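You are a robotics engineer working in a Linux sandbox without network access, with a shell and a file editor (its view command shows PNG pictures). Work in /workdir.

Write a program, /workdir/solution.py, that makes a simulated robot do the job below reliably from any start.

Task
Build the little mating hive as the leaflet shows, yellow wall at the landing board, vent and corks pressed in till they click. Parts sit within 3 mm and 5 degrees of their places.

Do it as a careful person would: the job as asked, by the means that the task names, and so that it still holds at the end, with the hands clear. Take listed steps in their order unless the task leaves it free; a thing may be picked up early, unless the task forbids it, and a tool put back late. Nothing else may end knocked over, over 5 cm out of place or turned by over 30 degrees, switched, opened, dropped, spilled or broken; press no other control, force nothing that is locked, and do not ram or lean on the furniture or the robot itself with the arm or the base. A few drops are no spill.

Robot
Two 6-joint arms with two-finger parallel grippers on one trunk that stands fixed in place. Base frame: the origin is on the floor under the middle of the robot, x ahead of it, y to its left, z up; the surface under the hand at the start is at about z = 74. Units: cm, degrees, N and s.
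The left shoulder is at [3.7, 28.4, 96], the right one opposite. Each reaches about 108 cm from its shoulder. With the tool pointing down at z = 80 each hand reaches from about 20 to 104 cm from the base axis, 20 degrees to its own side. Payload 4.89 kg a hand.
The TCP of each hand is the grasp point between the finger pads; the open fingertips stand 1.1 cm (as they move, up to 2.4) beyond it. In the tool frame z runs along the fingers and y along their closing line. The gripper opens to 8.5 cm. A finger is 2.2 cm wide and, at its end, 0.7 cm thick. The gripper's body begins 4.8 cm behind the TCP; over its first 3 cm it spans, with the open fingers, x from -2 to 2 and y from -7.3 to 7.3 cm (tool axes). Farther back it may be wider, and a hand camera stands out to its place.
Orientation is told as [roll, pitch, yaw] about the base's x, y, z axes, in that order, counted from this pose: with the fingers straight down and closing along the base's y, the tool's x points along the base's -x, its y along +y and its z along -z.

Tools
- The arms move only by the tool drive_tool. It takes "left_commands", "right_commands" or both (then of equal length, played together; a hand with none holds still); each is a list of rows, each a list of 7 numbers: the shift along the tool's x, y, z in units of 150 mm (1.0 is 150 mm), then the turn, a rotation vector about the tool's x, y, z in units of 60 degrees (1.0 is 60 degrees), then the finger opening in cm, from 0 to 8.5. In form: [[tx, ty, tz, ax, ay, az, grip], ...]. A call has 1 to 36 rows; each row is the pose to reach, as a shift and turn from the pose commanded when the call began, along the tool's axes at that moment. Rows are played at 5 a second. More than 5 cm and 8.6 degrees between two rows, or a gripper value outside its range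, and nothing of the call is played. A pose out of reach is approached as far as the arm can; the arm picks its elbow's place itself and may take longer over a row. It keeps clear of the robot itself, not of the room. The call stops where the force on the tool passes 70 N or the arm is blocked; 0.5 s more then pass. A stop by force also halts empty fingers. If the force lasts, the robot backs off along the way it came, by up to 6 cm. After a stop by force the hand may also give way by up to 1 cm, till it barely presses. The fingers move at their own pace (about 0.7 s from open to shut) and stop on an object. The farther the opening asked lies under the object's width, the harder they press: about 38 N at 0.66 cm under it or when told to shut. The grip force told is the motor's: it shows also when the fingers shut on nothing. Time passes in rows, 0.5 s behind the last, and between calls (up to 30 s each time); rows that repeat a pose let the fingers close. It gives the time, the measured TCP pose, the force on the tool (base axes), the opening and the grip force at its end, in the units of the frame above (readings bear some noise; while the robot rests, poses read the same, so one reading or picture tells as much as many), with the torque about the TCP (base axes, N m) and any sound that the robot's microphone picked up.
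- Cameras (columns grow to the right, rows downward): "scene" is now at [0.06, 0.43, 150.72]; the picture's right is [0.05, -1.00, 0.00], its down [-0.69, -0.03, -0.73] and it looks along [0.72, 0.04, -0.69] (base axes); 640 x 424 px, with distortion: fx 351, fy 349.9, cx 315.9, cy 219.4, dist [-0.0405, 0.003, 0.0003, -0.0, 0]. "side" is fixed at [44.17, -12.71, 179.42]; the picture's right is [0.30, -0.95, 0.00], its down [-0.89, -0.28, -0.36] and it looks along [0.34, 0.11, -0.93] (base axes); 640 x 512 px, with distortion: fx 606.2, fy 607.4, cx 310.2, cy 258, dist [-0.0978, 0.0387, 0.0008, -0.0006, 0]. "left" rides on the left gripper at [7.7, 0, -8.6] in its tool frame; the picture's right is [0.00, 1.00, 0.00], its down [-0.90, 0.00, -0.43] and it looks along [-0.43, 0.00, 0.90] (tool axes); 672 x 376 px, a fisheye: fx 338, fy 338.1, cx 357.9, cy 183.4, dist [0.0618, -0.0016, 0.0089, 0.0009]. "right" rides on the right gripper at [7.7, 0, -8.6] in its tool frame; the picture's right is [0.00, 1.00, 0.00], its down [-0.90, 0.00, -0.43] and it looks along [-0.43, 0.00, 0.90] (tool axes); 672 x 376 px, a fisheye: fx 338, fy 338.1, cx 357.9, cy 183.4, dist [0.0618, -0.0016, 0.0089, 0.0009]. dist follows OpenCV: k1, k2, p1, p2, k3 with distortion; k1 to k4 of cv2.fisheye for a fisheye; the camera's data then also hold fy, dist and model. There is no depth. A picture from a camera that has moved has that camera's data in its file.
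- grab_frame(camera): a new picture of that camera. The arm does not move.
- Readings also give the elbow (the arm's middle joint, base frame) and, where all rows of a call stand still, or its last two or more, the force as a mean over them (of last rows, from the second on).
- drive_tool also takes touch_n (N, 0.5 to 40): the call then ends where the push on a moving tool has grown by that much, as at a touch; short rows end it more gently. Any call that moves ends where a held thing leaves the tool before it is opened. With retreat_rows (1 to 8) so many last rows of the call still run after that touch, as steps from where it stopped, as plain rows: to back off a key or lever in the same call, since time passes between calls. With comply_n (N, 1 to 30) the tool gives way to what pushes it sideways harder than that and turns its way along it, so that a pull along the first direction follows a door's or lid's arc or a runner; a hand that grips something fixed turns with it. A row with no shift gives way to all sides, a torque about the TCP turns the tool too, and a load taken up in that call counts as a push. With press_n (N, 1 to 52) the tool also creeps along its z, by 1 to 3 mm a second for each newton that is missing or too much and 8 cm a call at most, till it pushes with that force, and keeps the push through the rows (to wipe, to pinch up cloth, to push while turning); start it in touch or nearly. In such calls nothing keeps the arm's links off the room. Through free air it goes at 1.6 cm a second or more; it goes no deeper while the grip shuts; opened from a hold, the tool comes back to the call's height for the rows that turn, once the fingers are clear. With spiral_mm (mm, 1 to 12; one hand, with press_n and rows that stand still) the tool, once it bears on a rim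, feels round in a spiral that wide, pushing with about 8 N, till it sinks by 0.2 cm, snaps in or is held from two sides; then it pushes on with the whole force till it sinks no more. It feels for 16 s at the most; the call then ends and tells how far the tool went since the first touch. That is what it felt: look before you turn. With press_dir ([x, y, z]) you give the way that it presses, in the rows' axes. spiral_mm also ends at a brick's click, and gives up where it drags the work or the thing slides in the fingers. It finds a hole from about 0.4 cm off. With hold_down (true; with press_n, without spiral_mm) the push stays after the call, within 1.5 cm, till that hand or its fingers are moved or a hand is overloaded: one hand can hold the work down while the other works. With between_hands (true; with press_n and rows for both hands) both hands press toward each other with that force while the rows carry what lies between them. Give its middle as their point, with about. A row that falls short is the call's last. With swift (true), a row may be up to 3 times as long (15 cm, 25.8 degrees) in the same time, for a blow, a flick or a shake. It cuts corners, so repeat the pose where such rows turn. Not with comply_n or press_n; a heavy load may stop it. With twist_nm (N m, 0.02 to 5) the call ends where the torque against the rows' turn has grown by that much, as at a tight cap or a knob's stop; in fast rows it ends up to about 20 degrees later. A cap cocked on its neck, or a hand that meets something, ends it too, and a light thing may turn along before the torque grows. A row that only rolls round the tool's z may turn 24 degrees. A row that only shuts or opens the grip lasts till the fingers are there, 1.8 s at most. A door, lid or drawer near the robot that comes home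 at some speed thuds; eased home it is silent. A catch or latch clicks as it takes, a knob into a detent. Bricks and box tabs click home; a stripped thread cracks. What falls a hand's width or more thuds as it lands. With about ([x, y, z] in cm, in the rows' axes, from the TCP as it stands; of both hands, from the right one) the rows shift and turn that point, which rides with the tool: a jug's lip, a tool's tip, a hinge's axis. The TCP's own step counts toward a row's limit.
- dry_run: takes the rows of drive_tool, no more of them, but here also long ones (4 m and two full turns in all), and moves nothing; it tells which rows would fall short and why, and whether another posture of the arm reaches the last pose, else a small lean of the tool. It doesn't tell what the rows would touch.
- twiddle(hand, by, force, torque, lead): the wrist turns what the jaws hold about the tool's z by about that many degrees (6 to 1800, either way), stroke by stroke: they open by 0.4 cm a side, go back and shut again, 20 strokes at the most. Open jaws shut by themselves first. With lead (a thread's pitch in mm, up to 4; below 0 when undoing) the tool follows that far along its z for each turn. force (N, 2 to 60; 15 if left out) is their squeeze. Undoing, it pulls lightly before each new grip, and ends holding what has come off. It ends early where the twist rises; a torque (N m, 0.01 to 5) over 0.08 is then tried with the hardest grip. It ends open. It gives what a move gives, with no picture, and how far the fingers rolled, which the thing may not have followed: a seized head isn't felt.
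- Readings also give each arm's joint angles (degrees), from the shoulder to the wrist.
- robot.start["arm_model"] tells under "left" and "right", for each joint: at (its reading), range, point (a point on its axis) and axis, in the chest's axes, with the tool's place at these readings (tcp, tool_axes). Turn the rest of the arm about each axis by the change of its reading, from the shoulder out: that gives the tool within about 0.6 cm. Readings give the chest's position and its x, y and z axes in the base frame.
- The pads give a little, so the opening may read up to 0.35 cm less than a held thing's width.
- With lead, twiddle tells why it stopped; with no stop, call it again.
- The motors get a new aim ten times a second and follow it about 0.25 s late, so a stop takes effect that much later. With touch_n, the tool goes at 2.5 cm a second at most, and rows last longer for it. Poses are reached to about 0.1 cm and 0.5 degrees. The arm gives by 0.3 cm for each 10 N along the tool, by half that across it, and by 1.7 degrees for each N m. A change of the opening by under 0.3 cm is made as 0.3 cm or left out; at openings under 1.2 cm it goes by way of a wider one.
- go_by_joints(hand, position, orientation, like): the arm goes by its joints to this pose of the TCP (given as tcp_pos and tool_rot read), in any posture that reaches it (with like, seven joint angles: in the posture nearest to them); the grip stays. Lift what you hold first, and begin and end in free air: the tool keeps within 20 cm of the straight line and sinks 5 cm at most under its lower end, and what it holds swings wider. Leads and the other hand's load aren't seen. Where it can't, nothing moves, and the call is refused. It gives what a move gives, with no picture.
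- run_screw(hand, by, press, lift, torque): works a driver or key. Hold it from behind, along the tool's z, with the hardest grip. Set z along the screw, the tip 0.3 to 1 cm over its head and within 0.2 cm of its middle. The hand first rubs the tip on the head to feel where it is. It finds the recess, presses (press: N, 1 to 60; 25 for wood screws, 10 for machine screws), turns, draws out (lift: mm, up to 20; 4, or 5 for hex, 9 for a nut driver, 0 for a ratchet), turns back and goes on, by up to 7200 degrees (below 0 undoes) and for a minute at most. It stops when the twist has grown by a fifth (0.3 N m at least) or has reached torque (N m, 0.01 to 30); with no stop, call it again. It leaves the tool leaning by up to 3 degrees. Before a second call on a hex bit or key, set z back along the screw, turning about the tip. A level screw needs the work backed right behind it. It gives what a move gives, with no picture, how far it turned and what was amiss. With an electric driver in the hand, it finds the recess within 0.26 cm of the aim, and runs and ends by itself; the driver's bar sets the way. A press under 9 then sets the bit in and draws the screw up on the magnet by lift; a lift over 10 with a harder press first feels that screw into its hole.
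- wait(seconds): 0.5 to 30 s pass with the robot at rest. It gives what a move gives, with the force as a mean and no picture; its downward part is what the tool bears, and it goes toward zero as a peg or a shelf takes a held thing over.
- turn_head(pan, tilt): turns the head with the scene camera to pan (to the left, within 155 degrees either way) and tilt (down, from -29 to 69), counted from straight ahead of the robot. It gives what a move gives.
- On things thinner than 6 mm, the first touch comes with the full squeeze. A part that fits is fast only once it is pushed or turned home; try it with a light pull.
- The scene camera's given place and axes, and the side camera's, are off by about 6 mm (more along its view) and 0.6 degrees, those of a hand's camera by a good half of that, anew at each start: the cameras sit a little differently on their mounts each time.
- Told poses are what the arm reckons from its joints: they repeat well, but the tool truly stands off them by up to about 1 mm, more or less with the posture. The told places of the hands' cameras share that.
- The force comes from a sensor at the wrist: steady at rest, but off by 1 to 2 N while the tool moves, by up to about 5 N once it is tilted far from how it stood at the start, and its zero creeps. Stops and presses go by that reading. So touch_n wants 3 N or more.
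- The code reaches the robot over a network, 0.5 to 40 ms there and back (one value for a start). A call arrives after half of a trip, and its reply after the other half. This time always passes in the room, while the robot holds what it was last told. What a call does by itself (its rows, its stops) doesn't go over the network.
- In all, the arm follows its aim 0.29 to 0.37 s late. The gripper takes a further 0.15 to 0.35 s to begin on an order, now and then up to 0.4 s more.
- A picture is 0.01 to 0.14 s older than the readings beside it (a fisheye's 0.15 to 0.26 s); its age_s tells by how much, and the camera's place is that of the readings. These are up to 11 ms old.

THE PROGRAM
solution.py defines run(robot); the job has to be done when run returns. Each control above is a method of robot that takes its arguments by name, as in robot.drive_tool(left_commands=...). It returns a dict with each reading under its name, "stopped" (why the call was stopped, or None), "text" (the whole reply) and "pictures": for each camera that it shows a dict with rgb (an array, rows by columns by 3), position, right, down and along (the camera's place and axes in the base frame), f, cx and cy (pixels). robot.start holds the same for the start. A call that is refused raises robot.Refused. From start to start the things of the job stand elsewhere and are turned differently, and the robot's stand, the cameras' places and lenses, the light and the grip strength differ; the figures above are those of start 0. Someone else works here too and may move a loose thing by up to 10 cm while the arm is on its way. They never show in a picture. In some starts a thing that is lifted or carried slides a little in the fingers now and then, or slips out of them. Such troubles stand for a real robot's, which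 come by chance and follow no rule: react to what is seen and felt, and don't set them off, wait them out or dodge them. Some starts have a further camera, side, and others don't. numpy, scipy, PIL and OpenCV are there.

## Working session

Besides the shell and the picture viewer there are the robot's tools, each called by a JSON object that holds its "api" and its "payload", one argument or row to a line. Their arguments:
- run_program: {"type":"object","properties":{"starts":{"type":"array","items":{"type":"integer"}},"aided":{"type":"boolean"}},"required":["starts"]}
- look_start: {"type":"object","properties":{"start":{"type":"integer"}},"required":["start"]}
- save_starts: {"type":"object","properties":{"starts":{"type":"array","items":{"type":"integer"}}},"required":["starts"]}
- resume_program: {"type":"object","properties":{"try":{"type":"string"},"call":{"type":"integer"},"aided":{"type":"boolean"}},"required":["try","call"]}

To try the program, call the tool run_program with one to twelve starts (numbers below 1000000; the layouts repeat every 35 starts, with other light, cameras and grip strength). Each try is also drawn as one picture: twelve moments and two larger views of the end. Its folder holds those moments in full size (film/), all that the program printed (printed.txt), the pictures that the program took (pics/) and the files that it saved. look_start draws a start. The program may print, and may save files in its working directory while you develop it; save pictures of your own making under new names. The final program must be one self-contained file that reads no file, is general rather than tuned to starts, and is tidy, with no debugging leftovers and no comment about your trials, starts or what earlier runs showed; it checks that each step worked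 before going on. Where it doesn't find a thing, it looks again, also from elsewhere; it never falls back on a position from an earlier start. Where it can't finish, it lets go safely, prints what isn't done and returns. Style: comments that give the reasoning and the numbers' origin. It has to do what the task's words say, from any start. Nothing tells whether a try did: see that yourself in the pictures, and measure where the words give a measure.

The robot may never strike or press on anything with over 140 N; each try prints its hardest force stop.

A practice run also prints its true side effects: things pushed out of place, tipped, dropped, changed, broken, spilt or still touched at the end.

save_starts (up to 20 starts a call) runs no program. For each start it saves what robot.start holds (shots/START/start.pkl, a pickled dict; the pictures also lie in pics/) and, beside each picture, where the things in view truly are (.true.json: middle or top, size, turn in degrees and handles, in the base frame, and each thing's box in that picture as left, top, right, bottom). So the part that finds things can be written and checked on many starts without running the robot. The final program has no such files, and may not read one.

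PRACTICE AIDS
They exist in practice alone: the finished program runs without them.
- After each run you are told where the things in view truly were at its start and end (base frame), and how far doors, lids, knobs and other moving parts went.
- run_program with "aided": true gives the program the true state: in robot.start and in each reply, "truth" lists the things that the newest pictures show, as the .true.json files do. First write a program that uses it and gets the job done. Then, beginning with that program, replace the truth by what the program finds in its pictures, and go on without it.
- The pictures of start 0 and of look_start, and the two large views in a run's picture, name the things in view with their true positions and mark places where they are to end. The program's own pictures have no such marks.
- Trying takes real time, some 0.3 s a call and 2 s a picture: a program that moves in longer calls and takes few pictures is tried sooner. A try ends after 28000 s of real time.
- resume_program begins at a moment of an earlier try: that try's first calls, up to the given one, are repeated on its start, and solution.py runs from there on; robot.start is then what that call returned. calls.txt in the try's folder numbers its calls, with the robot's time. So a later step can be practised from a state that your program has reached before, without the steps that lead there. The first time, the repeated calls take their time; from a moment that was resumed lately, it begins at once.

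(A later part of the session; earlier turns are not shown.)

```bash
cd /workdir && cat src/40_vision.py src/50_finding.py
```

```text
# ---------------------------------------------------------------- pictures

class View:
    """One picture of a hand's fisheye camera, with the tools' poses at that moment."""

    def __init__(self, arm, picture, arms):
        self.arm, self.gap, self.picture = arm, arm.gap, picture
        self.tools = {each: each.pose for each in arms}
        self.hands = joined([solids(arm.pose, hand_boxes(arm.gap)[:-1])]
                            + [arm_solids(other.side, other.pose, other.gap) for other in arms if other is not arm])
        self.mount = np.zeros(6)            # how this one picture is off, beyond the camera's mount
        self.image = cv2.GaussianBlur(picture['rgb'].astype(np.float32), (0, 0), 0.6)
        self.usable = np.pad(np.ones(np.subtract(self.image.shape[:2], 14), np.uint8), 7)      # without a border
        self.told = frame(*picture['position'])
        axes = np.stack([picture['right'], picture['down'], picture['along']], 1)
        self.told[:3, :3] = Rotation.from_matrix(axes).as_matrix()

    def camera(self):
        return self.told @ screw(self.arm.mount + self.mount)

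    def pixels(self, points):
        """Projects points that are given in the camera's frame."""
        lens = self.picture
        radius = np.maximum(norm(points[..., :2]), 1e-9)
        angle = np.arctan2(radius, points[..., 2])
        scale = angle * np.polyval([*lens['dist'][::-1], 1], angle ** 2) / radius
        return points[..., :2] * scale[..., None] * [lens['f'], lens['fy']] + [lens['cx'], lens['cy']]

    def project(self, points):
        return self.pixels(carry(inverse(self.camera()), points))

    def inside(self, pixels):
        pixels = np.clip(pixels + 0.5, 0, np.array(self.usable.shape[::-1]) - 1).astype(int)
        return self.usable[pixels[..., 1], pixels[..., 0]] > 0

    def rays(self, pixels):
        """The directions in the base frame in which some pixels look."""
        lens = self.picture
        flat = (pixels - [lens['cx'], lens['cy']]) / [lens['f'], lens['fy']]
        angle = norm(flat)
        for _ in range(5):
            angle = norm(flat) / np.polyval([*lens['dist'][::-1], 1], angle ** 2)
        return np.dstack([unit(flat) * np.sin(angle)[..., None], np.cos(angle)]) @ self.camera()[:3, :3].T

    def depth_map(self, rows):
        """For each pixel, the distance to the nearest of the solids, their outlines widened by a few pixels."""
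        height, width = self.image.shape[:2]
        rays = self.rays(np.stack(np.meshgrid(np.arange(1, width, 3), np.arange(1, height, 3)), -1))
        found = depths(self.camera()[:3, 3], rays.reshape(-1, 3), rows).reshape(rays.shape[:2])
        return cv2.resize(cv2.erode(found.astype(np.float32), np.ones((3, 3))), (width, height), interpolation=cv2.INTER_NEAREST)


def sample(image, pixels, method=cv2.INTER_LINEAR):
    return cv2.remap(image, pixels.astype(np.float32), None, method)


def visible_edges(view, part, others):
    """The edge samples of a part that the view shows, each with a weight."""
    pose, eye = part.seen_from(view), view.camera()[:3, 3]
    place, along, one, other = part.shape.edges.transpose(1, 0, 2)
    to_eye = unit(carry(inverse(pose), eye) - place)
    facing = np.stack([dot(to_eye, one), dot(to_eye, other)])
    points = carry(pose, place)
    shown = np.where(dot(one, other) > 0.5, facing.prod(0) < 0, facing.max(0) > 0.1)
    index = np.nonzero(shown & (abs(dot(to_eye, along)) < 0.93) & view.inside(view.project(points)))[0]
    outside = carry(pose, place + 0.07 * (one + other))
    index = index[~hidden(eye, outside[index], joined([solids(pose, part.shape.opaque), others]))]
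    # An outline shows better than a crease between two faces of one colour.
    return part.shape.edges[index], np.where(facing.min(0)[index] < 0, 1.0, 0.5)


def measure_edges(view, pose, edges, reach):
    """Looks across each edge sample for the nearest clear change of colour, up to reach pixels away.

    Gives the offsets found, their contrasts, the samples' places in the camera's frame and by how
    many pixels an offset changes for each cm that such a place moves.
    """
    relative = inverse(view.camera()) @ pose
    place = carry(relative, edges[:, 0])
    along = edges[:, 1] @ relative[:3, :3].T
    across = unit(np.cross(place, along))
    pixel = view.pixels(place)
    tangent = unit(view.pixels(place + 0.01 * along) - pixel)
    normal = tangent[:, ::-1] * [1, -1]
    slope = across * dot(view.pixels(place + 0.01 * across) - pixel, normal)[:, None] / 0.01
    steps = np.arange(-reach - 1, reach + 1.01, 0.5)
    track = pixel[:, None] + steps[:, None] * normal[:, None]
    profile = sum(sample(view.image, track + k * tangent[:, None], cv2.INTER_CUBIC) for k in (-1.5, 0, 1.5)) / 3
    change = np.sqrt(np.mean((profile[:, 2:] - profile[:, :-2]) ** 2, 2))
    before, here, after = change[:, :-2], change[:, 1:-1], change[:, 2:]
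    peaks = np.where((here > before) & (here >= after), here, 0)
    best = (np.arange(len(pixel)), (peaks * np.exp(-(steps[2:-2] / reach) ** 2)).argmax(1))
    offset = steps[2:-2][best[1]] + np.clip(
        0.25 * (before - after)[best] / np.minimum((before - 2 * here + after)[best], -1e-6), -0.25, 0.25)
    # A camera's blur spreads light into the dark, so a clear edge shows 0.3 pixels toward its dark side.
    first, last = (profile.mean(2)[best[0], np.clip(best[1] + 2 + k, 0, len(steps) - 1)] for k in (-4, 4))
    return offset - 0.3 * np.clip(3 * (first - last) / (first + last + 1), -1, 1), peaks[best], place, slope


def doubt(*sizes, about=np.eye(4)):
    """How far off a pose may be: three shifts and three turns, along the axes of a frame within the part."""
    axes, lever = about[:3, :3], np.radians(np.cross(about[:3, 3], about[:3, :3].T).T)
    return np.block([[axes, lever], [0 * axes, axes]]) * sizes


STANDING = doubt(0.7, 0.7, 0.05, 0.05, 0.05, 5.0)
EXACT = doubt(*[0.005] * 6)
MOUNT_DOUBT = doubt(0.3, 0.3, 0.3, 0.25, 0.25, 0.25)        # a camera on its mount, as the task gives it


def fit(views, doubts, scenery, cameras=(), reaches=(6, 4, 2.5, 1.5), means=None):
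    """Moves parts until their edges lie on the pictures' edges: robust least squares, coarse to fine.

    doubts maps each part to how far off its present pose (or the one in means) may be.  scenery(view, part)
    gives the solids that may hide it.  The mounts of the given cameras (arms or single views) are fitted as well.
    """
    parts = list(doubts)
    starts = means or [part.pose for part in parts]
    spreads = block_diag(*doubts.values(), *[MOUNT_DOUBT] * len(cameras))
    prior = inverse(spreads @ spreads.T)
    sights = []
    for view, (slot, part) in itertools.product(views, enumerate(parts)):
        if part.name != 'pads' or part.arm is view.arm:
            edges, weights = visible_edges(view, part, scenery(view, part))
            if len(edges):
                sights.append((view, slot, edges, weights))
    if not sights:
        for part in parts:
            part.support = part.hits = 0.0
        return
    for reach in reaches:
        terms = []
        for view, slot, edges, weights in sights:
            pose = parts[slot].seen_from(view)
            offset, contrast, place, slope = measure_edges(view, pose, edges, reach)
            own = slope @ (inverse(view.camera()) @ pose)[:3, :3]
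            rows, columns = np.hstack([own, np.radians(np.cross(edges[:, 0], own))]), np.arange(6) + 6 * slot
            for index, camera in enumerate(cameras, len(parts)):
                if camera in (view, view.arm):
                    rows = np.hstack([rows, -slope, -np.radians(np.cross(place, slope))])
                    columns = np.r_[columns, np.arange(6) + 6 * index]
            terms.append((rows, columns, offset, weights * np.clip((contrast - 2) / 12, 0, 1)))
        moved = np.concatenate([between(start, part.pose) for start, part in zip(starts, parts)] + [each.mount for each in cameras])
        step = np.zeros(len(prior))
        for _ in range(6):
            normal, pull = prior.copy(), -prior @ moved
            for rows, columns, offset, weight in terms:
                weighted = rows.T * weight / (1 + ((offset - rows @ step[columns]) / (0.3 * reach)) ** 2)
                normal[np.ix_(columns, columns)] += weighted @ rows
                pull[columns] += weighted @ offset
            step = np.linalg.solve(normal, pull)
        for part, motion in zip(parts, step.reshape(-1, 6)):
            part.pose = part.pose @ screw(motion)
        for camera, motion in zip(cameras, step.reshape(-1, 6)[len(parts):]):
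            camera.mount = camera.mount + motion
    found, expected = np.zeros((2, len(parts)))
    for (_, slot, _, weights), (rows, columns, offset, weight) in zip(sights, terms):
        found[slot] += weight @ np.exp(-(offset - rows @ step[columns]) ** 2)
        expected[slot] += weights.sum()
    for part, hits, total in zip(parts, found, expected):
        part.support, part.hits = hits / (total + 10), hits             # a handful of samples proves nothing


# ---------------------------------------------------------------- finding things

def pads(arm, gap):
    """The open pads as a part: those of their edges that stand out clearly in the arm's own camera."""
    inner, tip = gap / 2 - 0.045, fingertip(gap) + 0.055
    shape = Shape(mirrored(-1.1, 1.1, inner, inner + 0.69, tip - 3.85, tip, xs=(1,)), spacing=0.15)
    (x, y, z), way = shape.edges[:, 0].T, abs(shape.edges[:, 1]).argmax(1)
    inside = abs(y) < inner + 0.1
    shape.edges = shape.edges[(way == 2) & (z < tip - 0.45) & ((x < 0) == inside)
                              | (way == 0) & (abs(x) < 0.6) & (z > tip - 0.1) & inside
                              | (way == 1) & (x > 0) & (z < tip - 1) & ~inside]
    return Part('pads', np.eye(4), shape, arm)


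def slants(image, blur):
    """The direction of the colour change at each pixel as cosine and sine of twice its angle.

    Their length levels off at 1 for clear edges, so that no single strong edge outweighs the rest.
    """
    across, down = (cv2.Sobel(image, cv2.CV_32F, *order, scale=1 / 8) for order in ((1, 0), (0, 1)))
    parts = cv2.GaussianBlur(np.dstack([dot(across, across) - dot(down, down), 2 * dot(across, down)]), (0, 0), blur)
    return parts / (norm(parts) + 100)[..., None]


def contrasts(view, directions, poses, edges):
    """For each pose of a body, at how many of its edge samples the colour changes right across the edge."""
    relative = inverse(view.camera()) @ poses
    place = edges[:, 0] @ relative[:, :3, :3].transpose(0, 2, 1) + relative[:, None, :3, 3]
    pixel = view.pixels(place)
    tangent = unit(view.pixels(place + 0.01 * edges[:, 1] @ relative[:, :3, :3].transpose(0, 2, 1)) - pixel)
    seen = sample(directions, pixel)
    return -np.sum(seen[..., 0] * (tangent[..., 0] ** 2 - tangent[..., 1] ** 2) + seen[..., 1] * 2 * tangent.prod(-1), 1)


def locate(views, part, spread, scenery, tries=4000):
    """Like fit, for one part that may be farther off than its edges lie apart: tries many poses first."""
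    poses = screws(np.random.default_rng(0).uniform(-1, 1, (max(1, tries), 6)) @ spread.T)
    scores = np.zeros(len(poses))
    for view in views:
        edges, _ = visible_edges(view, part, scenery(view, part))
        if len(edges):
            stride = 1 + len(edges) * len(views) // 200
            scores += stride * contrasts(view, slants(view.image, 1.5), part.seen_from(view) @ poses, edges[::stride])
    start, results = part.pose, []
    for pose in [np.eye(4), *poses[np.argsort(-scores)[:min(4, tries)]]]:
        part.pose = start @ pose
        fit(views, {part: spread}, scenery, means=[start])
        results.append((part.support, part.hits, part.pose))
    part.support, part.hits, part.pose = max(results, key=lambda result: result[0] * result[1])


def find_mount(arm, views):
    """Finds how the camera sits on its mount from where its own fingers show.

    The fingers stand still in all pictures, so the mean picture shows them against a blur.
    """
    fingers, steps = pads(arm, views[0].gap), np.arange(-1.1, 1.11, 0.1)
    shifts = np.array(list(itertools.product(steps, repeat=3)))
    poses = shifted(np.tile(views[0].tools[arm], (len(shifts), 1, 1)), -shifts @ views[0].told[:3, :3].T)
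    arm.mount = np.zeros(6)
    scores = contrasts(views[0], slants(np.mean([view.image for view in views], 0), 1.0), poses, fingers.shape.edges)
    # A pad has several parallel edges, so the fit starts from a number of good shifts that lie apart.
    results = []
    for _ in range(10):
        start = shifts[scores.argmax()]
        scores[norm(shifts - start) < 0.25] = -np.inf
        arm.mount = np.r_[start, 0, 0, 0]
        fit(views, {fingers: EXACT}, lambda view, part: joined([]), [arm], reaches=(3, 2, 1.5, 1.5))
        results.append((fingers.support, arm.mount))
    fingers.support, arm.mount = max(results, key=lambda result: result[0])
    return fingers


# Ranges of log(red / green) and log(green / blue), both counted from the table's, and of brightness.
COLOURS = {
    'table': ((-0.08, 0.2), (-0.1, 0.2), (40, 145)), 'pale': ((-0.5, -0.07), (-0.5, 0.1), (110, 255)),
    'yellow': ((-0.45, 0.05), (0.18, 2.0), (90, 255)), 'green': ((-1.3, -0.5), (-0.25, 0.4), (30, 255)),
    'blue': ((-1.2, -0.35), (-1.2, -0.5), (30, 255)),
}
PAINT = {'yellow wall': 'yellow', 'excluder': 'green', 'vent': 'blue'}      # all other parts are pale on top
CELL = 0.3                                  # a chart's cell


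def hues(image):
    return -np.diff(np.log(image + 8), axis=-1)


def find_cast(views):
    """The table's hue in a camera: it is the brown that fills most of a picture from above."""
    pixels = np.vstack([view.image[::4, ::4].reshape(-1, 3) for view in views])
    brown = ((hues(pixels) > 0.15) & (hues(pixels) < 0.7)).all(1) & (pixels.mean(1) < 140)
    return np.median(hues(pixels[brown]), 0)


def likeness(image, colour, cast):
    """1 where a pixel has the colour, fading to 0 just outside its ranges."""
    values = *np.moveaxis(hues(image) - cast, -1, 0), image.mean(-1)
    beyond = [np.maximum(low - value, value - high) / soft
              for value, (low, high), soft in zip(values, COLOURS[colour], (0.06, 0.15, 30))]
    return np.clip(1 - np.max(beyond, 0), 0, 1)


class Chart:
    """What some views show on level planes.  What truly lies in a plane shows alike in all of them."""

    def __init__(self, views, low, high, covers):
        self.views = views
        self.cells = np.stack(np.meshgrid(*(np.arange(a, b, CELL) for a, b in zip(low, high))), -1)
        self.depth_maps = [view.depth_map(covers(view)) for view in views]
        self.layers = {}

    def projections(self, height):
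        """Each view's picture laid onto the plane, with a weight that prefers near, steep views."""
        points = np.dstack([self.cells, np.full(self.cells.shape[:2], height)])
        for view, depth_map in zip(self.views, self.depth_maps):
            pixels, sight = view.project(points), view.camera()[:3, 3] - points
            clear = view.inside(pixels) & (sample(depth_map, pixels, cv2.INTER_NEAREST) > norm(sight) - 0.4)
            weight = clear * np.clip(unit(sight)[..., 2] * 25 / norm(sight), 0, 1) ** 2
            yield view, sample(cv2.GaussianBlur(view.image, (0, 0), 0.8), pixels), weight.astype(np.float32)

    def layer(self, height, colour):
        """Edge directions (two channels) and the colour's likeness in one plane."""
        key = round(height, 1), colour
        if key not in self.layers:
            total, weights = 0, 0.02
            for view, image, weight in self.projections(height):
                total = total + np.dstack([slants(image, 0.6), likeness(image, colour, view.arm.cast)]) * weight[..., None]
                weights = weights + weight
            self.layers[key] = np.ascontiguousarray(np.moveaxis(total, -1, 0) / weights, np.float32)
        return self.layers[key]

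    def candidates(self, shape, colour, rest):
        """Scores and poses at which a shape's upper faces fit, best first.  rest is its pose at x = y = yaw = 0."""
        place = carry(rest, shape.edges[:, 0])
        along, one, other = (shape.edges[:, k] @ rest[:3, :3].T for k in (1, 2, 3))
        upper = np.nonzero((np.maximum(one[:, 2], other[:, 2]) > 0.9)
                           & ~hidden(np.array([0, 0, 1e3]), place + 0.07 * (one + other), solids(rest, shape.opaque)))[0]
        upper = upper[np.unique(np.linspace(0, len(upper) - 1, 70).astype(int))]
        place, along, outward = place[upper], along[upper], (one + other)[upper]
        radius, place[:, 2] = norm(place[:, :2]).max(), place[:, 2].round(1)
        border = int((radius + 2) / CELL) + 2
        layers = {z: np.pad(self.layer(z, tint), ((0, 0), (border, border), (border, border)))
                  for z, tint in [(z, colour) for z in np.unique(place[:, 2])] + [(TABLE, 'table')]}
        rows, columns = self.cells.shape[:2]

        def window(point, channel):
            column, row = np.round(point[:2] / CELL).astype(int) + border
            return layers[point[2].round(1)][channel, row:row + rows, column:column + columns]

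        # Much looks like a small part; the true one has the table round it.
        ring = [carry(frame(z=TABLE, yaw=angle), [radius + 1.5, 0, 0]) for angle in range(0, 360, 20)]
        apart = 0.3 + 0.7 * np.mean([window(point, 2) for point in ring], 0) if radius < 4 else 1
        found = []
        # Neighbouring yaws move the part's far end by two cells; a round part needs one yaw.
        yaws = 1 if shape.round and rest[2, 2] > 0.9 else max(72, int(np.pi * radius / CELL))
        for yaw in np.linspace(0, 360, yaws, endpoint=False):
            turn = frame(yaw=yaw)
            edge, tint = np.zeros((2, rows, columns), np.float32)
            for point, way, out in zip(carry(turn, place), carry(turn, along), carry(turn, outward)):
                cv2.scaleAdd(window(point, 0), way[1] ** 2 - way[0] ** 2, edge, edge)
                cv2.scaleAdd(window(point, 1), -2 * way[0] * way[1], edge, edge)
                tint += window(point - out * [0.25, 0.25, 0], 2)
            score = apart * edge * tint / len(place) ** 2
            peaks = np.argwhere((score == cv2.dilate(score, np.ones((5, 5)))) & (score > 0.4 * score.max()) & (score > 0.03))
            found += [(score[row, column], *self.cells[row, column], yaw) for row, column in peaks]
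        tried = []
        for score, x, y, yaw in sorted(found, reverse=True)[:3000]:
            if all(np.hypot(x - a, y - b) > 1.5 or abs(wrap(yaw - c)) > 25 for a, b, c in tried):
                tried.append((x, y, yaw))
                yield score, frame(x, y, 0, yaw) @ rest
```

```bash
cd /workdir && cat src/60_bench.py src/70_planning.py
```

```text
# ---------------------------------------------------------------- what stands on the table

# The leaflet's parts, those first that are hardest to mistake for another.
BILL = ['roof', 'floor', 'crown board', 'feeder', 'yellow wall', 'excluder', *['frame'] * 4, 'white wall',
        'end wall', 'end wall', 'gate', 'vent', 'cork', 'cork']
AREA = (45, -70), (112, 85)                 # the part of the room that the hands can work in


def rest_pose(name):
    return frame(z=TABLE - (RACKS[name][0][0][2] if name in RACKS else 0))


def squared(shape, pose):
    """A pose turned about the shape's middle until the axis that is nearest to the vertical stands vertical."""
    up = pose[:3, abs(pose[2, :3]).argmax()]
    middle, axis = frame(*carry(pose, shape.middle)), np.cross(up * np.sign(up[2]), [0, 0, 1])
    return middle @ screw([0, 0, 0, *unit(axis) * np.degrees(np.arcsin(norm(axis)))]) @ inverse(middle) @ pose


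def distinct(guesses, distance):
    """Those guesses that lie apart from all before them."""
    return [there for index, there in enumerate(guesses)
            if all(norm(there.middle() - other.middle()) > distance for other in guesses[:index])]


class Bench:
    """The parts, their racks and whatever else is in the way."""

    def __init__(self):
        self.parts, self.racks = [], []
        self.foreign = joined([])
        self.margins = np.full((1, 1), np.inf)      # how far each cell of the area lies inside the table's edge
        self.front = AREA[0][0]                     # x of the table's edge toward the robot

    def named(self, *names):
        return [part for part in self.parts if part.name in names]

    def nearest(self, name, pose):
        return min(self.named(name), key=lambda part: norm(part.pose[:3, 3] - pose[:3, 3]), default=None)

    def standing(self, but=(), core=False):
        """The solids of the racks and of the parts that no hand holds."""
        return joined([solids(part.pose, part.shape.opaque if core else part.shape.boxes)
                       for part in self.parts if not part.arm and part not in but] + self.racks)

    def obstacles(self, but=()):
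        top = solids(np.eye(4), [box(self.front - 0.3, 150, -150, 150, TABLE - 10, TABLE)])
        return joined([self.standing(but), self.foreign, top])

    def covers(self, view, but=()):
        return joined([view.hands] + [solids(part.seen_from(view), part.shape.opaque)
                                      for part in self.parts if part.arm and part not in but])

    def scenery(self, view, part):
        """What may hide a part in a view."""
        if part.name == 'pads':
            return joined([])
        return joined([self.covers(view, [part]), self.standing([part], core=True)])

    def chart(self, views, area=AREA, but=()):
        return Chart(views, *area, lambda view: joined([self.covers(view), self.standing(but, core=True)]))

    def find(self, name, shape, chart, rest, but=()):
        """The best place for such a part that no known part takes, or None if nothing looks like it."""
        taken = self.standing(but, core=True)

        def scenery(view, part):
            rack = solids(part.pose, RACKS[name] if rest[2, 2] > 0.9 and rest[2, 3] > TABLE else [])
            return joined([self.covers(view), taken, rack])

        vacant = (found for found in chart.candidates(shape, PAINT.get(name, 'pale'), rest)
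                  if self.room(found[1][:2, 3]) > 1 and clearance(solids(found[1], shape.opaque), taken) > -0.3)
        merits = {}
        for score, pose in itertools.islice(vacant, 16):
            part = Part(name, pose, shape)
            fit(chart.views, {part: STANDING}, scenery)
            LOG.append('%d/%d/%d'%(100*score,100*part.support,part.hits))
            # Half of a long wall's upper edges are those of its notches, which show little contrast.
            if score * part.support > (0.1 if name in ('yellow wall', 'white wall') else 0.22):
                merits[part] = score * part.merit()
        best = max(merits, key=merits.get, default=None)
        if best:
            locate(chart.views, best, STANDING, scenery)
            best.pose = slid(rest, best.pose)
        return best if best and best.support > 0.4 else None

    def follow(self, views, part, spread=None, tries=4000):
        """Fits a part that rests near where it was last seen: it may have slid and turned on its support."""
        before, spins = part.pose, part.shape.round and abs(part.pose[2, 2]) > 0.999
        if spread is None:
            spread = doubt(0.6, 0.6, 0.06, 0.1, 0.1, 0.1 if spins else 3, about=inverse(before) @ frame(*part.middle()))
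        locate(views, part, spread, self.scenery, tries)
        part.pose = slid(before, part.pose)

    def fallen_guesses(self, name, shape, views, area, hints):
        """Guesses at a part that may lie any way up: first those that lie square on something, then those that lean."""
        others, fixed = self.obstacles(), self.obstacles(self.parts)
        spread = doubt(*[0.5] * 3, *[30 / shape.radius] * 3, about=frame(*shape.middle))

        def guess(pose):
            there = Part(name, pose, shape)
            for _ in range(2):
                fit(views, {there: spread}, self.scenery, reaches=(6, 3, 1.5))
            return there

        def possible(pose, slack):
            # It has to rest on something.  It may overlap a loose part, which it may have pushed aside.
            body = solids(pose, shape.opaque)
            return (max(clearance(body, others), -clearance(body, fixed)) < slack < clearance(body, self.foreign)
                    and self.room(carry(pose, shape.middle)) > 0)

        poses = (pose for pose in Space(self, views, *area, PAINT.get(name, 'pale')).candidates(shape) if possible(pose, 1.2))
        rough = distinct(sorted(map(guess, [*hints, *itertools.islice(poses, 8)]), key=Part.merit, reverse=True), 1.0)
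        for there in rough[:2] * 3:         # a fit may have caught on the wrong ones of some parallel edges
            locate(views, there, 1.4 * spread, self.scenery)
        leaning = sorted((guess(there.pose @ turn) for there in rough[:3] for turn in shape.look_alikes()), key=Part.merit)
        leaning, square = [there for there in leaning if possible(there.pose, 0.7)][-12:], []
        for there in leaning:
            pose = squared(shape, there.pose)
            if np.radians(norm(between(pose, there.pose)[3:])) * shape.radius < 0.8:
                lying = shape.on_table(pose)
                square.append(Part(name, lying if pose[2, 3] - lying[2, 3] < 0.4 else pose, shape))
                self.follow(views, square[-1], tries=0)
        return square, leaning

    def unexplained(self, view):
        """A view without the edges of the known parts, from which a search could piece together almost anything."""
        rest = copy.copy(view)
        rest.usable = view.usable.copy()
        for part in self.parts:
            edges, _ = visible_edges(view, part, self.scenery(view, part))
            ends = view.project(carry(part.seen_from(view), edges[:, :1] + edges[:, 1:2] * [[-0.2], [0.2]]))
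            cv2.polylines(rest.usable, ends.round().astype(np.int32), False, 0, 3)
        return rest

    def align(self, views, guess):
        """Shifts some views of a guess alike, till they agree.  The tool stands up to 1 mm off its told pose."""
        spread = doubt(0.3, 0.3, 0.3, 5, 5, 5, about=frame(*guess.shape.middle))
        fit(views, {copy.copy(guess): spread}, self.scenery, views)
        mounts = [view.mount for view in views]
        for view in views:
            view.mount = np.mean(mounts, 0) * [1, 1, 0, 1, 1, 1]

    def guesses(self, part, views, area, places):
        """Where a lost part may be, the likeliest first: at one of some places, upright within an area, or fallen there."""
        views = [self.unexplained(view) for view in views]
        chart, standing = self.chart(views, area), [Part(part.name, place, part.shape) for place in places]
        for there, place in zip(standing, places):
            fit(views, {there: doubt(0.2, 0.1, 0.03, 0.3, 0.3, 0.5)}, self.scenery, reaches=(4, 2.5, 1.5))
            there.pose = slid(place, there.pose)
        for rest in [frame(z=TABLE)] + [rest_pose(part.name)] * (part.name in RACKS):
            standing += filter(None, [self.find(part.name, part.shape, chart, rest)])
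        hints = [there.pose for there in standing if there.support > 0.25]
        square, leaning = self.fallen_guesses(part.name, part.shape, views, area, hints)
        # The more a pose is free to move, the more edges it finds anywhere.
        for group, credit in ((standing, 1.15), (square, 1.12)):
            for there in group:
                there.credit = credit
        return sorted(standing + square + leaning, key=Part.merit, reverse=True)

    def missing(self):
        return [name for index, name in enumerate(BILL) if BILL[:index].count(name) >= len(self.named(name))]

    def adjust(self, views, fingers):
        """Fits all parts and the cameras' mounts together."""
        doubts = {**{part: STANDING for part in self.parts}, **{part: EXACT for part in fingers}}
        fit(views, doubts, self.scenery, [part.arm for part in fingers], reaches=(5, 3, 2, 1.5, 1.5))
        for part in self.parts:
            part.pose = part.home = slid(rest_pose(part.name), part.pose)
        self.racks = [solids(part.pose, RACKS[part.name]) for part in self.parts if part.name in RACKS]

    def take_stock(self, views, fingers):
        """Finds the parts that are still missing.

        Large parts come first: they tell the mounts' turn and what is hidden, which sharpens the chart for the rest.
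        """
        for wanted in (BILL[:4], BILL[:13], BILL):
            chart = self.chart(views)
            for name in filter(wanted.__contains__, self.missing()):
                LOG.append('\n'+name)
                part = self.find(name, SHAPES[name], chart, rest_pose(name))
                if part:
                    self.parts.append(part)
                    if name in RACKS:
                        self.racks.append(solids(part.pose, RACKS[name]))
            self.adjust(views, fingers)
            self.map_table(self.chart(views))

    def map_table(self, chart):
        """Maps the table, and what stands on it that is no known part."""
        votes, sights = 0, 0
        for view, image, weight in chart.projections(TABLE):
            votes, sights = votes + weight * likeness(image, 'table', view.arm.cast), sights + weight
        seen, share = sights > 0.02, votes / (sights + 1e-6)
        # The table is the convex outline of the largest patch that the views agree on and of the parts.
        agreed = cv2.morphologyEx(np.uint8(seen & (share > 0.6)), cv2.MORPH_OPEN, np.ones((5, 5)))
        patch = max(cv2.findContours(agreed, cv2.RETR_EXTERNAL, cv2.CHAIN_APPROX_SIMPLE)[0], key=cv2.contourArea)[:, 0]
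        outline = np.vstack([patch, *[(part.pose[:2, 3] - AREA[0]) / CELL for part in self.parts]])
        table = cv2.fillConvexPoly(np.zeros_like(agreed), cv2.convexHull(outline.astype(np.int32)), 1)
        self.margins = cv2.distanceTransform(table, cv2.DIST_L2, 5) * CELL
        self.front = AREA[0][0] + CELL * np.median(table[table.any(1)].argmax(1))
        strange = cv2.morphologyEx(np.uint8(seen & (share < 0.15) & (self.margins > 1.5)), cv2.MORPH_OPEN, np.ones((5, 5)))
        # Each foreign thing counts as twice as tall as it is wide, up to the leaflets' 28 cm, in strips 3 cm wide.
        count, labels, stats, _ = cv2.connectedComponentsWithStats(strange)
        blocks = []
        for label, row in itertools.product(range(1, count), range(0, len(labels), 10)):
            cells = chart.cells[row:row + 10][labels[row:row + 10] == label]
            height = min(28, 2 * CELL * np.sqrt(stats[label, cv2.CC_STAT_AREA]))
            if len(cells):
                blocks.append([[*cells.min(0), TABLE], [*cells.max(0), TABLE + height]])
        self.foreign = solids(np.eye(4), blocks)

    def room(self, points):
        """How far points lie inside the table's edge."""
        cell = np.clip((np.asarray(points)[..., :2] - AREA[0]) / CELL, 0, np.array(self.margins.shape[::-1]) - 1).astype(int)
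        return self.margins[cell[..., 1], cell[..., 0]]


# ---------------------------------------------------------------- planning

SIDES = ('left', 'right')
PARKED = {'left': tool(38, 54, 108), 'right': tool(38, -54, 108)}

# How each part is held: its width there, the opening on the way in and on letting go, the lowest
# height that the pads may reach, and the places (x, y) and tool yaws to choose from.  The depths
# follow from the room beside the part in its rack and in the hive.
ACROSS, ALONG, ANY = (0, 180), (90, -90), range(0, 360, 30)
HOLDS = {
    'floor': (2.25, 4.4, 4.4, 11.35, [(x, y) for x in (-10.475, 10.475) for y in (-5.675, 5.675)], ALONG),
    'vent': (1.6, 3.8, 3.0, 1.0, [(0, 0)], ANY),
    'end wall': (1.0, 3.0, 2.6, 6.4, [(0, 0), (-2, 0), (2, 0)], ACROSS),
    'yellow wall': (1.0, 3.0, 2.6, 6.4, [(0, 0), (-3.5, 0), (3.5, 0)], ACROSS),
    'white wall': (1.0, 3.0, 2.6, 6.4, [(0, 0), (-3.5, 0), (3.5, 0)], ACROSS),
    'gate': (5.4, 7.0, 6.2, 3.7, [(0, 0)], ALONG),
    'feeder': (1.0, 2.4, 1.8, 8.2, [(0, 0)], ACROSS),
    'excluder': (0.6, 2.8, 1.3, 8.35, [(0, 0), (-2, 0), (2, 0)], ACROSS),
    'frame': (1.7, 2.6, 2.1, 7.4, [(0, 0), (-2, 0), (2, 0)], ACROSS),
    'crown board': (1.6, 3.8, 3.0, 0.85, [(0, 0), (0, -2.5), (0, 2.5)], ALONG),
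    'cork': (3.0, 5.2, 4.2, 0.72, [(0, 0)], ANY),
    'roof': (1.7, 3.9, 3.2, 3.95, [(0, 0), (-2, 0), (2, 0)], ACROSS),
}
# Where the fingers have no room at the very end, a part that is guided by then is let go a little early.
DROPS = {'frame': (0, 0.25, 0.5), 'excluder': (0, 0.25, 0.5), 'gate': (2.3,)}


class Grip:
    """A way to hold a part: the tool's pose in the part's frame, and the openings that go with it."""

    def __init__(self, pose, width, opening, release, cost):
        self.pose, self.width, self.opening, self.release, self.cost = pose, width, opening, release, cost

    def backed(self, pose, distance):
        """Where the hand is, so far before it takes hold or after it has let go."""
        return raised(pose, distance)


@functools.cache
def grips(name, fine=False):
    """All ways to hold a part.  A tilt about the closing line lengthens the reach, but upright is best."""
    width, opening, release, lowest, places, yaws = HOLDS[name]
    tilts = (17,) if name == 'gate' else range(-45, 46, 3 if fine else 15)
    # The posts stand over a wall's ends by 0.5 cm; the hand keeps another 0.6 off them for feeling its way in.
    half = SHAPES[name].high[0]
    posts = mirrored(half - 1.1, half + 1.5, -1.2, 1.2, 0, POST_TOP - DECK, ys=(1,)) if name.endswith('wall') else []
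    found = []
    for (x, y), yaw, tilt in itertools.product(places, range(0, 360, 5) if fine and yaws is ANY else yaws, tilts):
        tips = tool(x, y, lowest + 1.1 * abs(np.sin(np.radians(tilt))), yaw, tilt)
        if name == 'gate':
            # No finger fits between gate and wall: the pads take its edges, flush with its inner face.
            tips = tips @ frame(x=1.1 - 0.13)
        pose = tips @ frame(z=-fingertip(width))
        if (clearance(solids(pose, hand_boxes(opening)[2:]), solids(np.eye(4), SHAPES[name].boxes)) > 0.02
                and clearance(solids(pose, hand_boxes(width)), solids(np.eye(4), posts)) > 0):
            off_middle = 0 if name == 'floor' else np.hypot(x, y)
            found.append(Grip(pose, width, opening, release, (tilt / 20) ** 2 + 0.3 * off_middle))
    return found


def turns(name):
    """The turns about the vertical that leave a part the same."""
    yaws = ANY if SHAPES[name].round else (0,) if name in ('floor', 'yellow wall', 'white wall') else ACROSS
    return np.array([frame(yaw=yaw) for yaw in yaws])


def strain(side, poses, height):
    """A cost for reaching poses and the ones so much higher: 0 when easy, infinite when out of reach."""
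    spare = np.minimum(spare_reach(side, poses), spare_reach(side, raised(poses, height)))
    return np.where(spare > 0, np.maximum(0, 1 - spare / 5), np.inf)


def lift_for(part):
    """How far a part has to rise straight up to be out of its rack."""
    return max(3.0, RACKS[part.name][-1][1][2] + 1.3) if part.name in RACKS else 3.0


def hover_for(name, seat):
    """How far over its seat a part is lined up."""
    return ENTRIES[name][0] + 1.6 - seat[2, 3]


def hand_room(side, pose, gap, obstacles, height):
    """The least room round a hand that comes straight down to a pose from so much higher."""
    return min(clearance(arm_solids(side, raised(pose, step), gap), obstacles) for step in np.linspace(0, height, 4))


class Plan:
    """Which arm takes a part how, and where the part ends."""

    def __init__(self, side, grip, turn, drop, cost):
        self.side, self.grip, self.turn, self.drop, self.cost = side, grip, turn, drop, cost


def takings(part, obstacles):
    """The arms and grips with which a part can be taken where it stands, with their costs.

    At the end of the reach or in a tight corner, only a grip between the usual ones may fit.
    """
    options = []
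    for choice in (grips(part.name), grips(part.name, fine=True)):
        poses = part.pose @ np.array([grip.pose for grip in choice])
        for side in SIDES:
            for grip, pose, cost in zip(choice, poses, strain(side, poses, max(lift_for(part), 5.0))):
                room = hand_room(side, pose, grip.opening, obstacles, 6.0) if cost < np.inf else 0
                if room > 0.08:
                    options.append((grip.cost + cost + max(0, 0.5 - room), side, grip))
        if options:
            break
    return options


def plans(part, target, hover, obstacles):
    """Ways to bring a part to a target, the best first."""
    variants, ranked = turns(part.name), []
    for cost, side, grip in takings(part, obstacles):
        ends = target @ variants @ grip.pose
        swing = 1 - ends[:, :3, 1] @ (part.pose @ grip.pose)[:3, 1]
        costs = cost + strain(side, ends, hover + 1) + 0.1 * swing + abs(posture(side, ends)[1]) / 600
        ranked += [(total, side, grip, turn) for total, turn in zip(costs, variants) if total < np.inf]
    ranked.sort(key=lambda option: option[0])
    for batch in range(0, len(ranked), 60):
        found = []
        for cost, side, grip, turn in ranked[batch:batch + 60]:
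            for drop in DROPS.get(part.name, (0,)):
                room = min(hand_room(side, raised(target @ turn @ grip.pose, drop), gap, obstacles, hover)
                           for gap in (grip.width, grip.release))
                if room > 0.06:
                    found.append(Plan(side, grip, turn, drop, cost + max(0, 0.5 - room)))
                    break
        yield from sorted(found, key=lambda plan: plan.cost)


def route(side, start, goal, gap, load, obstacles, sag=0.0, margin=1.3):
    """Rows from one pose to another that keep the hand and its load (solids in the tool frame) clear, or None.

    The way leads straight up, across and straight down; the longer ones rise higher and pull in
    toward the shoulder, where the arm has more room to turn.  On the way across, the load also
    stays clear if it hangs lower by the sag.
    """
    def room(pose, sunk=0.0):
        bodies = [arm_solids(side, pose, gap), moved(pose, load), moved(raised(pose, -sunk), load)]
        return clearance(joined(bodies), obstacles, margin + 0.1)

    def corners(pose, height, pull):
        rises = [rise for rise in np.linspace(0, height - pose[2, 3], 12) if spare_reach(side, raised(pose, rise), passing=True) > least]
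        inward = unit(SHOULDER[:2] * [1, 1 if side == 'left' else -1] - pose[:2, 3])
        return [pose, raised(pose, max(rises, default=0)), shifted(pose, [*(pull * inward), height - pose[2, 3]])]

    @functools.cache
    def passable(first, second, need, sunk):
        poses = np.array(line(side, np.reshape(first, (4, 4)), np.reshape(second, (4, 4)), 2.0))
        return spare_reach(side, poses, passing=True).min() > least - 0.2 and all(room(pose, sunk) > need for pose in poses)

    needs = [min(margin, room(start) - 0.1), margin, margin, margin, min(margin, room(goal) - 0.1)]
    pulls, least = (0, 7, 16, 28), min(0, spare_reach(side, start, passing=True) - 0.05)
    for rise, one, other in sorted(itertools.product((0, 2, 4, 7, 10, 14, 19), pulls, pulls),
                                   key=lambda way: 2 * way[0] + way[1] + way[2]):
        height = max(start[2, 3], goal[2, 3]) + rise
        points = corners(start, height, one) + corners(goal, height, other)[::-1]
        legs = [leg for leg in zip(points, points[1:], needs, (0, sag / 2, sag, sag / 2, 0)) if norm(between(*leg[:2])) > 1e-3]
        if all(passable(tuple(first.ravel()), tuple(second.ravel()), need, sunk) for first, second, need, sunk in legs):
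            return [pose for first, second, *_ in legs for pose in line(side, first, second, 4.0) + [second]]
    return route(side, start, goal, gap, load, obstacles, sag - 1.5) if sag > 1 else None


def skim(side, start, goal, gap, load, obstacles):
    """Rows that carry a load toward a goal just over the table, for as far as that way is free.

    It rises by up to 3 cm over low things and ends 8 cm short of the goal.
    """
    way, rows = goal[:2, 3] - start[:2, 3], [start]
    for distance in np.arange(1.5, norm(way) - 8, 1.5):
        ahead = (shifted(start, [*distance * unit(way), rise]) for rise in (0, 1.5, 3) if start[2, 3] + rise > rows[-1][2, 3] - 0.1)
        pose = next((pose for pose in ahead if strain(side, pose, 10) < 1
                     and clearance(joined([arm_solids(side, pose, gap), moved(pose, load)]), obstacles) > 2), None)
        if pose is None:
            break
        rows += [raised(rows[-1], pose[2, 3] - rows[-1][2, 3])] * int(pose[2, 3] > rows[-1][2, 3] + 0.1) + [pose]
    return rows[1:]


def best_plan(part, target, hover, obstacles):
    """The best way to bring a part to a target for which there is also a free route, or None."""
    for plan in itertools.islice(plans(part, target, hover, obstacles), 12):
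        start = raised(part.pose @ plan.grip.pose, lift_for(part))
        goal = raised(target @ plan.turn @ plan.grip.pose, hover)
        if route(plan.side, start, goal, plan.grip.width, solids(inverse(plan.grip.pose), part.shape.boxes), obstacles):
            return plan
    return None


def target_for(name, seat, hive):
    """Where a part is brought to.  The gate keeps a little off the wall, which it would scrape on its way down."""
    return hive.pose @ frame(y=-0.7 if name == 'gate' else 0) @ seat


def footprint(rows):
    """Points 1 cm apart over the outlines of some solids, seen from above."""
    outlines = []
    for row in rows:
        ticks = [np.linspace(-half, half, int(2 * half) + 2) for half in row[3:6]]
        outlines.append(row[:3] + np.stack(np.meshgrid(*ticks), -1).reshape(-1, 3) @ row[6:].reshape(3, 3))
    return np.unique(np.vstack([np.zeros((0, 3)), *outlines])[:, :2].round(1), axis=0)


def distances(poses, shape, rows):
    """For each of many standing poses of a shape, how far it keeps from some solids, seen from above."""
    if not len(rows):
        return np.full(len(poses), np.inf)
    own = footprint(solids(np.eye(4), shape.boxes))
    points = own @ poses[:, :2, :2].transpose(0, 2, 1) + poses[:, None, :2, 3]
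    return KDTree(footprint(rows)).query(points, distance_upper_bound=20)[0].min(1)


MOVABLE = ('vent', 'cork', 'feeder')        # small things that may be set aside and stand safely anywhere
BROAD = ('floor', 'crown board', 'roof')    # the hand takes these well inside their outline
ELBOW_ROOM = 4.0                            # so far a small thing must stand from others for the hand to take it


def workable(bench, site, in_way, steps):
    """Goes through the steps in thought, with the floor at a site: can every part be brought to it?"""
    if not all(takings(part, bench.obstacles([part])) for part in in_way):
        return False
    trial, hive = copy.copy(bench), Part('floor', site, bench.named('floor')[0].shape)
    trial.parts = [part for part in bench.parts if part.name != 'floor' and part not in in_way] + [hive]
    for name, seat in steps:
        part = trial.nearest(name, site @ seat)
        if part:
            obstacles = trial.obstacles([part, *trial.named(*MOVABLE)])
            if not (takings(part, obstacles) if name in MOVABLE else
                    best_plan(part, target_for(name, seat, hive), hover_for(name, seat), obstacles)):
                return False
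            trial.parts.remove(part)
        hive.shape = hive.shape.plus(SHAPES[name], seat)
    return True


def building_sites(bench, steps):
    """Places for the floor from which every part can be reached, best first, each with the parts in its way.

    The racks lie within the right arm's reach and the covers within the left one's, and the floor
    mostly stands too far out for both; so it is moved to where the two arms' reaches overlap.
    """
    floor = bench.named('floor')[0]
    sites = np.array([floor.pose] + [frame(x, y, TABLE, yaw) for yaw in (-90, -80, -100, 0, 90, 180)
                                     for x in np.arange(55, 90, 1.0) for y in np.arange(-40, 40, 1.5)])
    plate = np.array([[x, y, 0, 1] for x in (-11.6, 11.6) for y in (-6.8, 6.8)])
    edge = bench.room((sites @ plate.T).transpose(0, 2, 1)).min(1)
    sites, edge = sites[edge > 0.9], edge[edge > 0.9]
    loose = bench.named(*MOVABLE)
    apart = distances(sites, floor.shape, joined([bench.standing([floor, *loose]), bench.foreign]))
    # The hand is 15 cm wide where it takes the gate by its edges.
    usable = (apart > 1.0) & (distances(sites, floor.shape, joined([part.solids() for part in bench.named('gate')])) > 5.5)
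    sites, cost = sites[usable], (np.maximum(0, 2.5 - edge) + np.maximum(0, 2.5 - apart))[usable] / 2
    in_way = np.array([distances(sites, floor.shape, part.solids()) < ELBOW_ROOM for part in loose]).reshape(len(loose), -1)
    cost += 1.5 * in_way.sum(0)

    def easiest(options, targets, hover):
        return np.min([np.full(len(sites), np.inf)] + [(cost + strain(side, ends @ grip.pose, hover + 1))
                                                       for cost, side, grip in options for ends in targets], 0)

    shift = norm(sites[:, :2, 3] - floor.pose[:2, 3]) + abs(wrap(heading(sites) - heading(floor.pose))) / 5
    cost += np.where(shift > 0, 1 + shift / 40 + easiest(takings(floor, bench.obstacles([floor])), [sites], 10), 0)
    built = floor.shape
    options = {part: takings(part, bench.obstacles([part, floor, *loose])) for part in bench.parts if part is not floor}
    for name, seat in steps:
        hive, hover = solids(np.eye(4), built.boxes), hover_for(name, seat)

        @functools.cache
        def fitting(grip):
            return [seat @ turn for turn in turns(name)[::3 if SHAPES[name].round else 1]
                    if clearance(solids(raised(seat @ turn @ grip.pose, max(DROPS.get(name, (0,)))), hand_boxes(grip.release)), hive) > 0.06]

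        for part in bench.named(name):
            best = np.min([np.full(len(sites), np.inf)] + [easiest([option], [sites @ end for end in fitting(option[2])], hover)
                                                           for option in options[part]], 0)
            # A small thing can be passed from one arm to the other by way of the table.
            cost += (np.minimum(best, 3) if name in MOVABLE else best) / len(bench.named(name))
        built = built.plus(SHAPES[name], seat)
    for _ in range(40):
        if not np.isfinite(cost).any():
            return
        site, blocking = sites[cost.argmin()], [part for part, blocks in zip(loose, in_way[:, cost.argmin()]) if blocks]
        if workable(bench, site, blocking, steps):
            yield site, blocking
        cost[norm(sites[:, :2, 3] - site[:2, 3]) + abs(wrap(heading(sites) - heading(site))) / 5 < 2.2] = np.inf


def spare_places(bench, part, keep_clear=joined([]), sides=SIDES):
    """Free places on the table to set a part down, best first: near, roomy and in reach of the given arms."""
    places = np.array([frame(x, y, TABLE, yaw) for yaw in ((0,) if part.shape.round else (0, 90, 180, -90))
                       for x in np.arange(55, 92, 1.5) for y in np.arange(-60, 70, 1.5)])
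    corners = np.array([[x, y, 0, 1] for x, y in itertools.product(*zip(part.shape.low[:2], part.shape.high[:2]))])
    edge = bench.room((places @ corners.T).transpose(0, 2, 1)).min(1)
    apart = distances(places, part.shape, joined([bench.standing([part]), bench.foreign, keep_clear]))
    cost = norm(places[:, :2, 3] - part.home[:2, 3]) / 30 + np.maximum(0, 7 - apart) + np.maximum(0, 7 - edge) / 2
    cost[(apart < (0.8 if part.name in BROAD else ELBOW_ROOM - 1)) | (edge < 2)] = np.inf
    strains = np.array([strain(side, places @ tool(0, 0, part.shape.high[2] + 2), 6) for side in sides])
    cost += strains.min(0) + 2 * np.minimum(strains.max(0), 1.5)
    return places[np.argsort(cost)[:np.isfinite(cost).sum()]]
```

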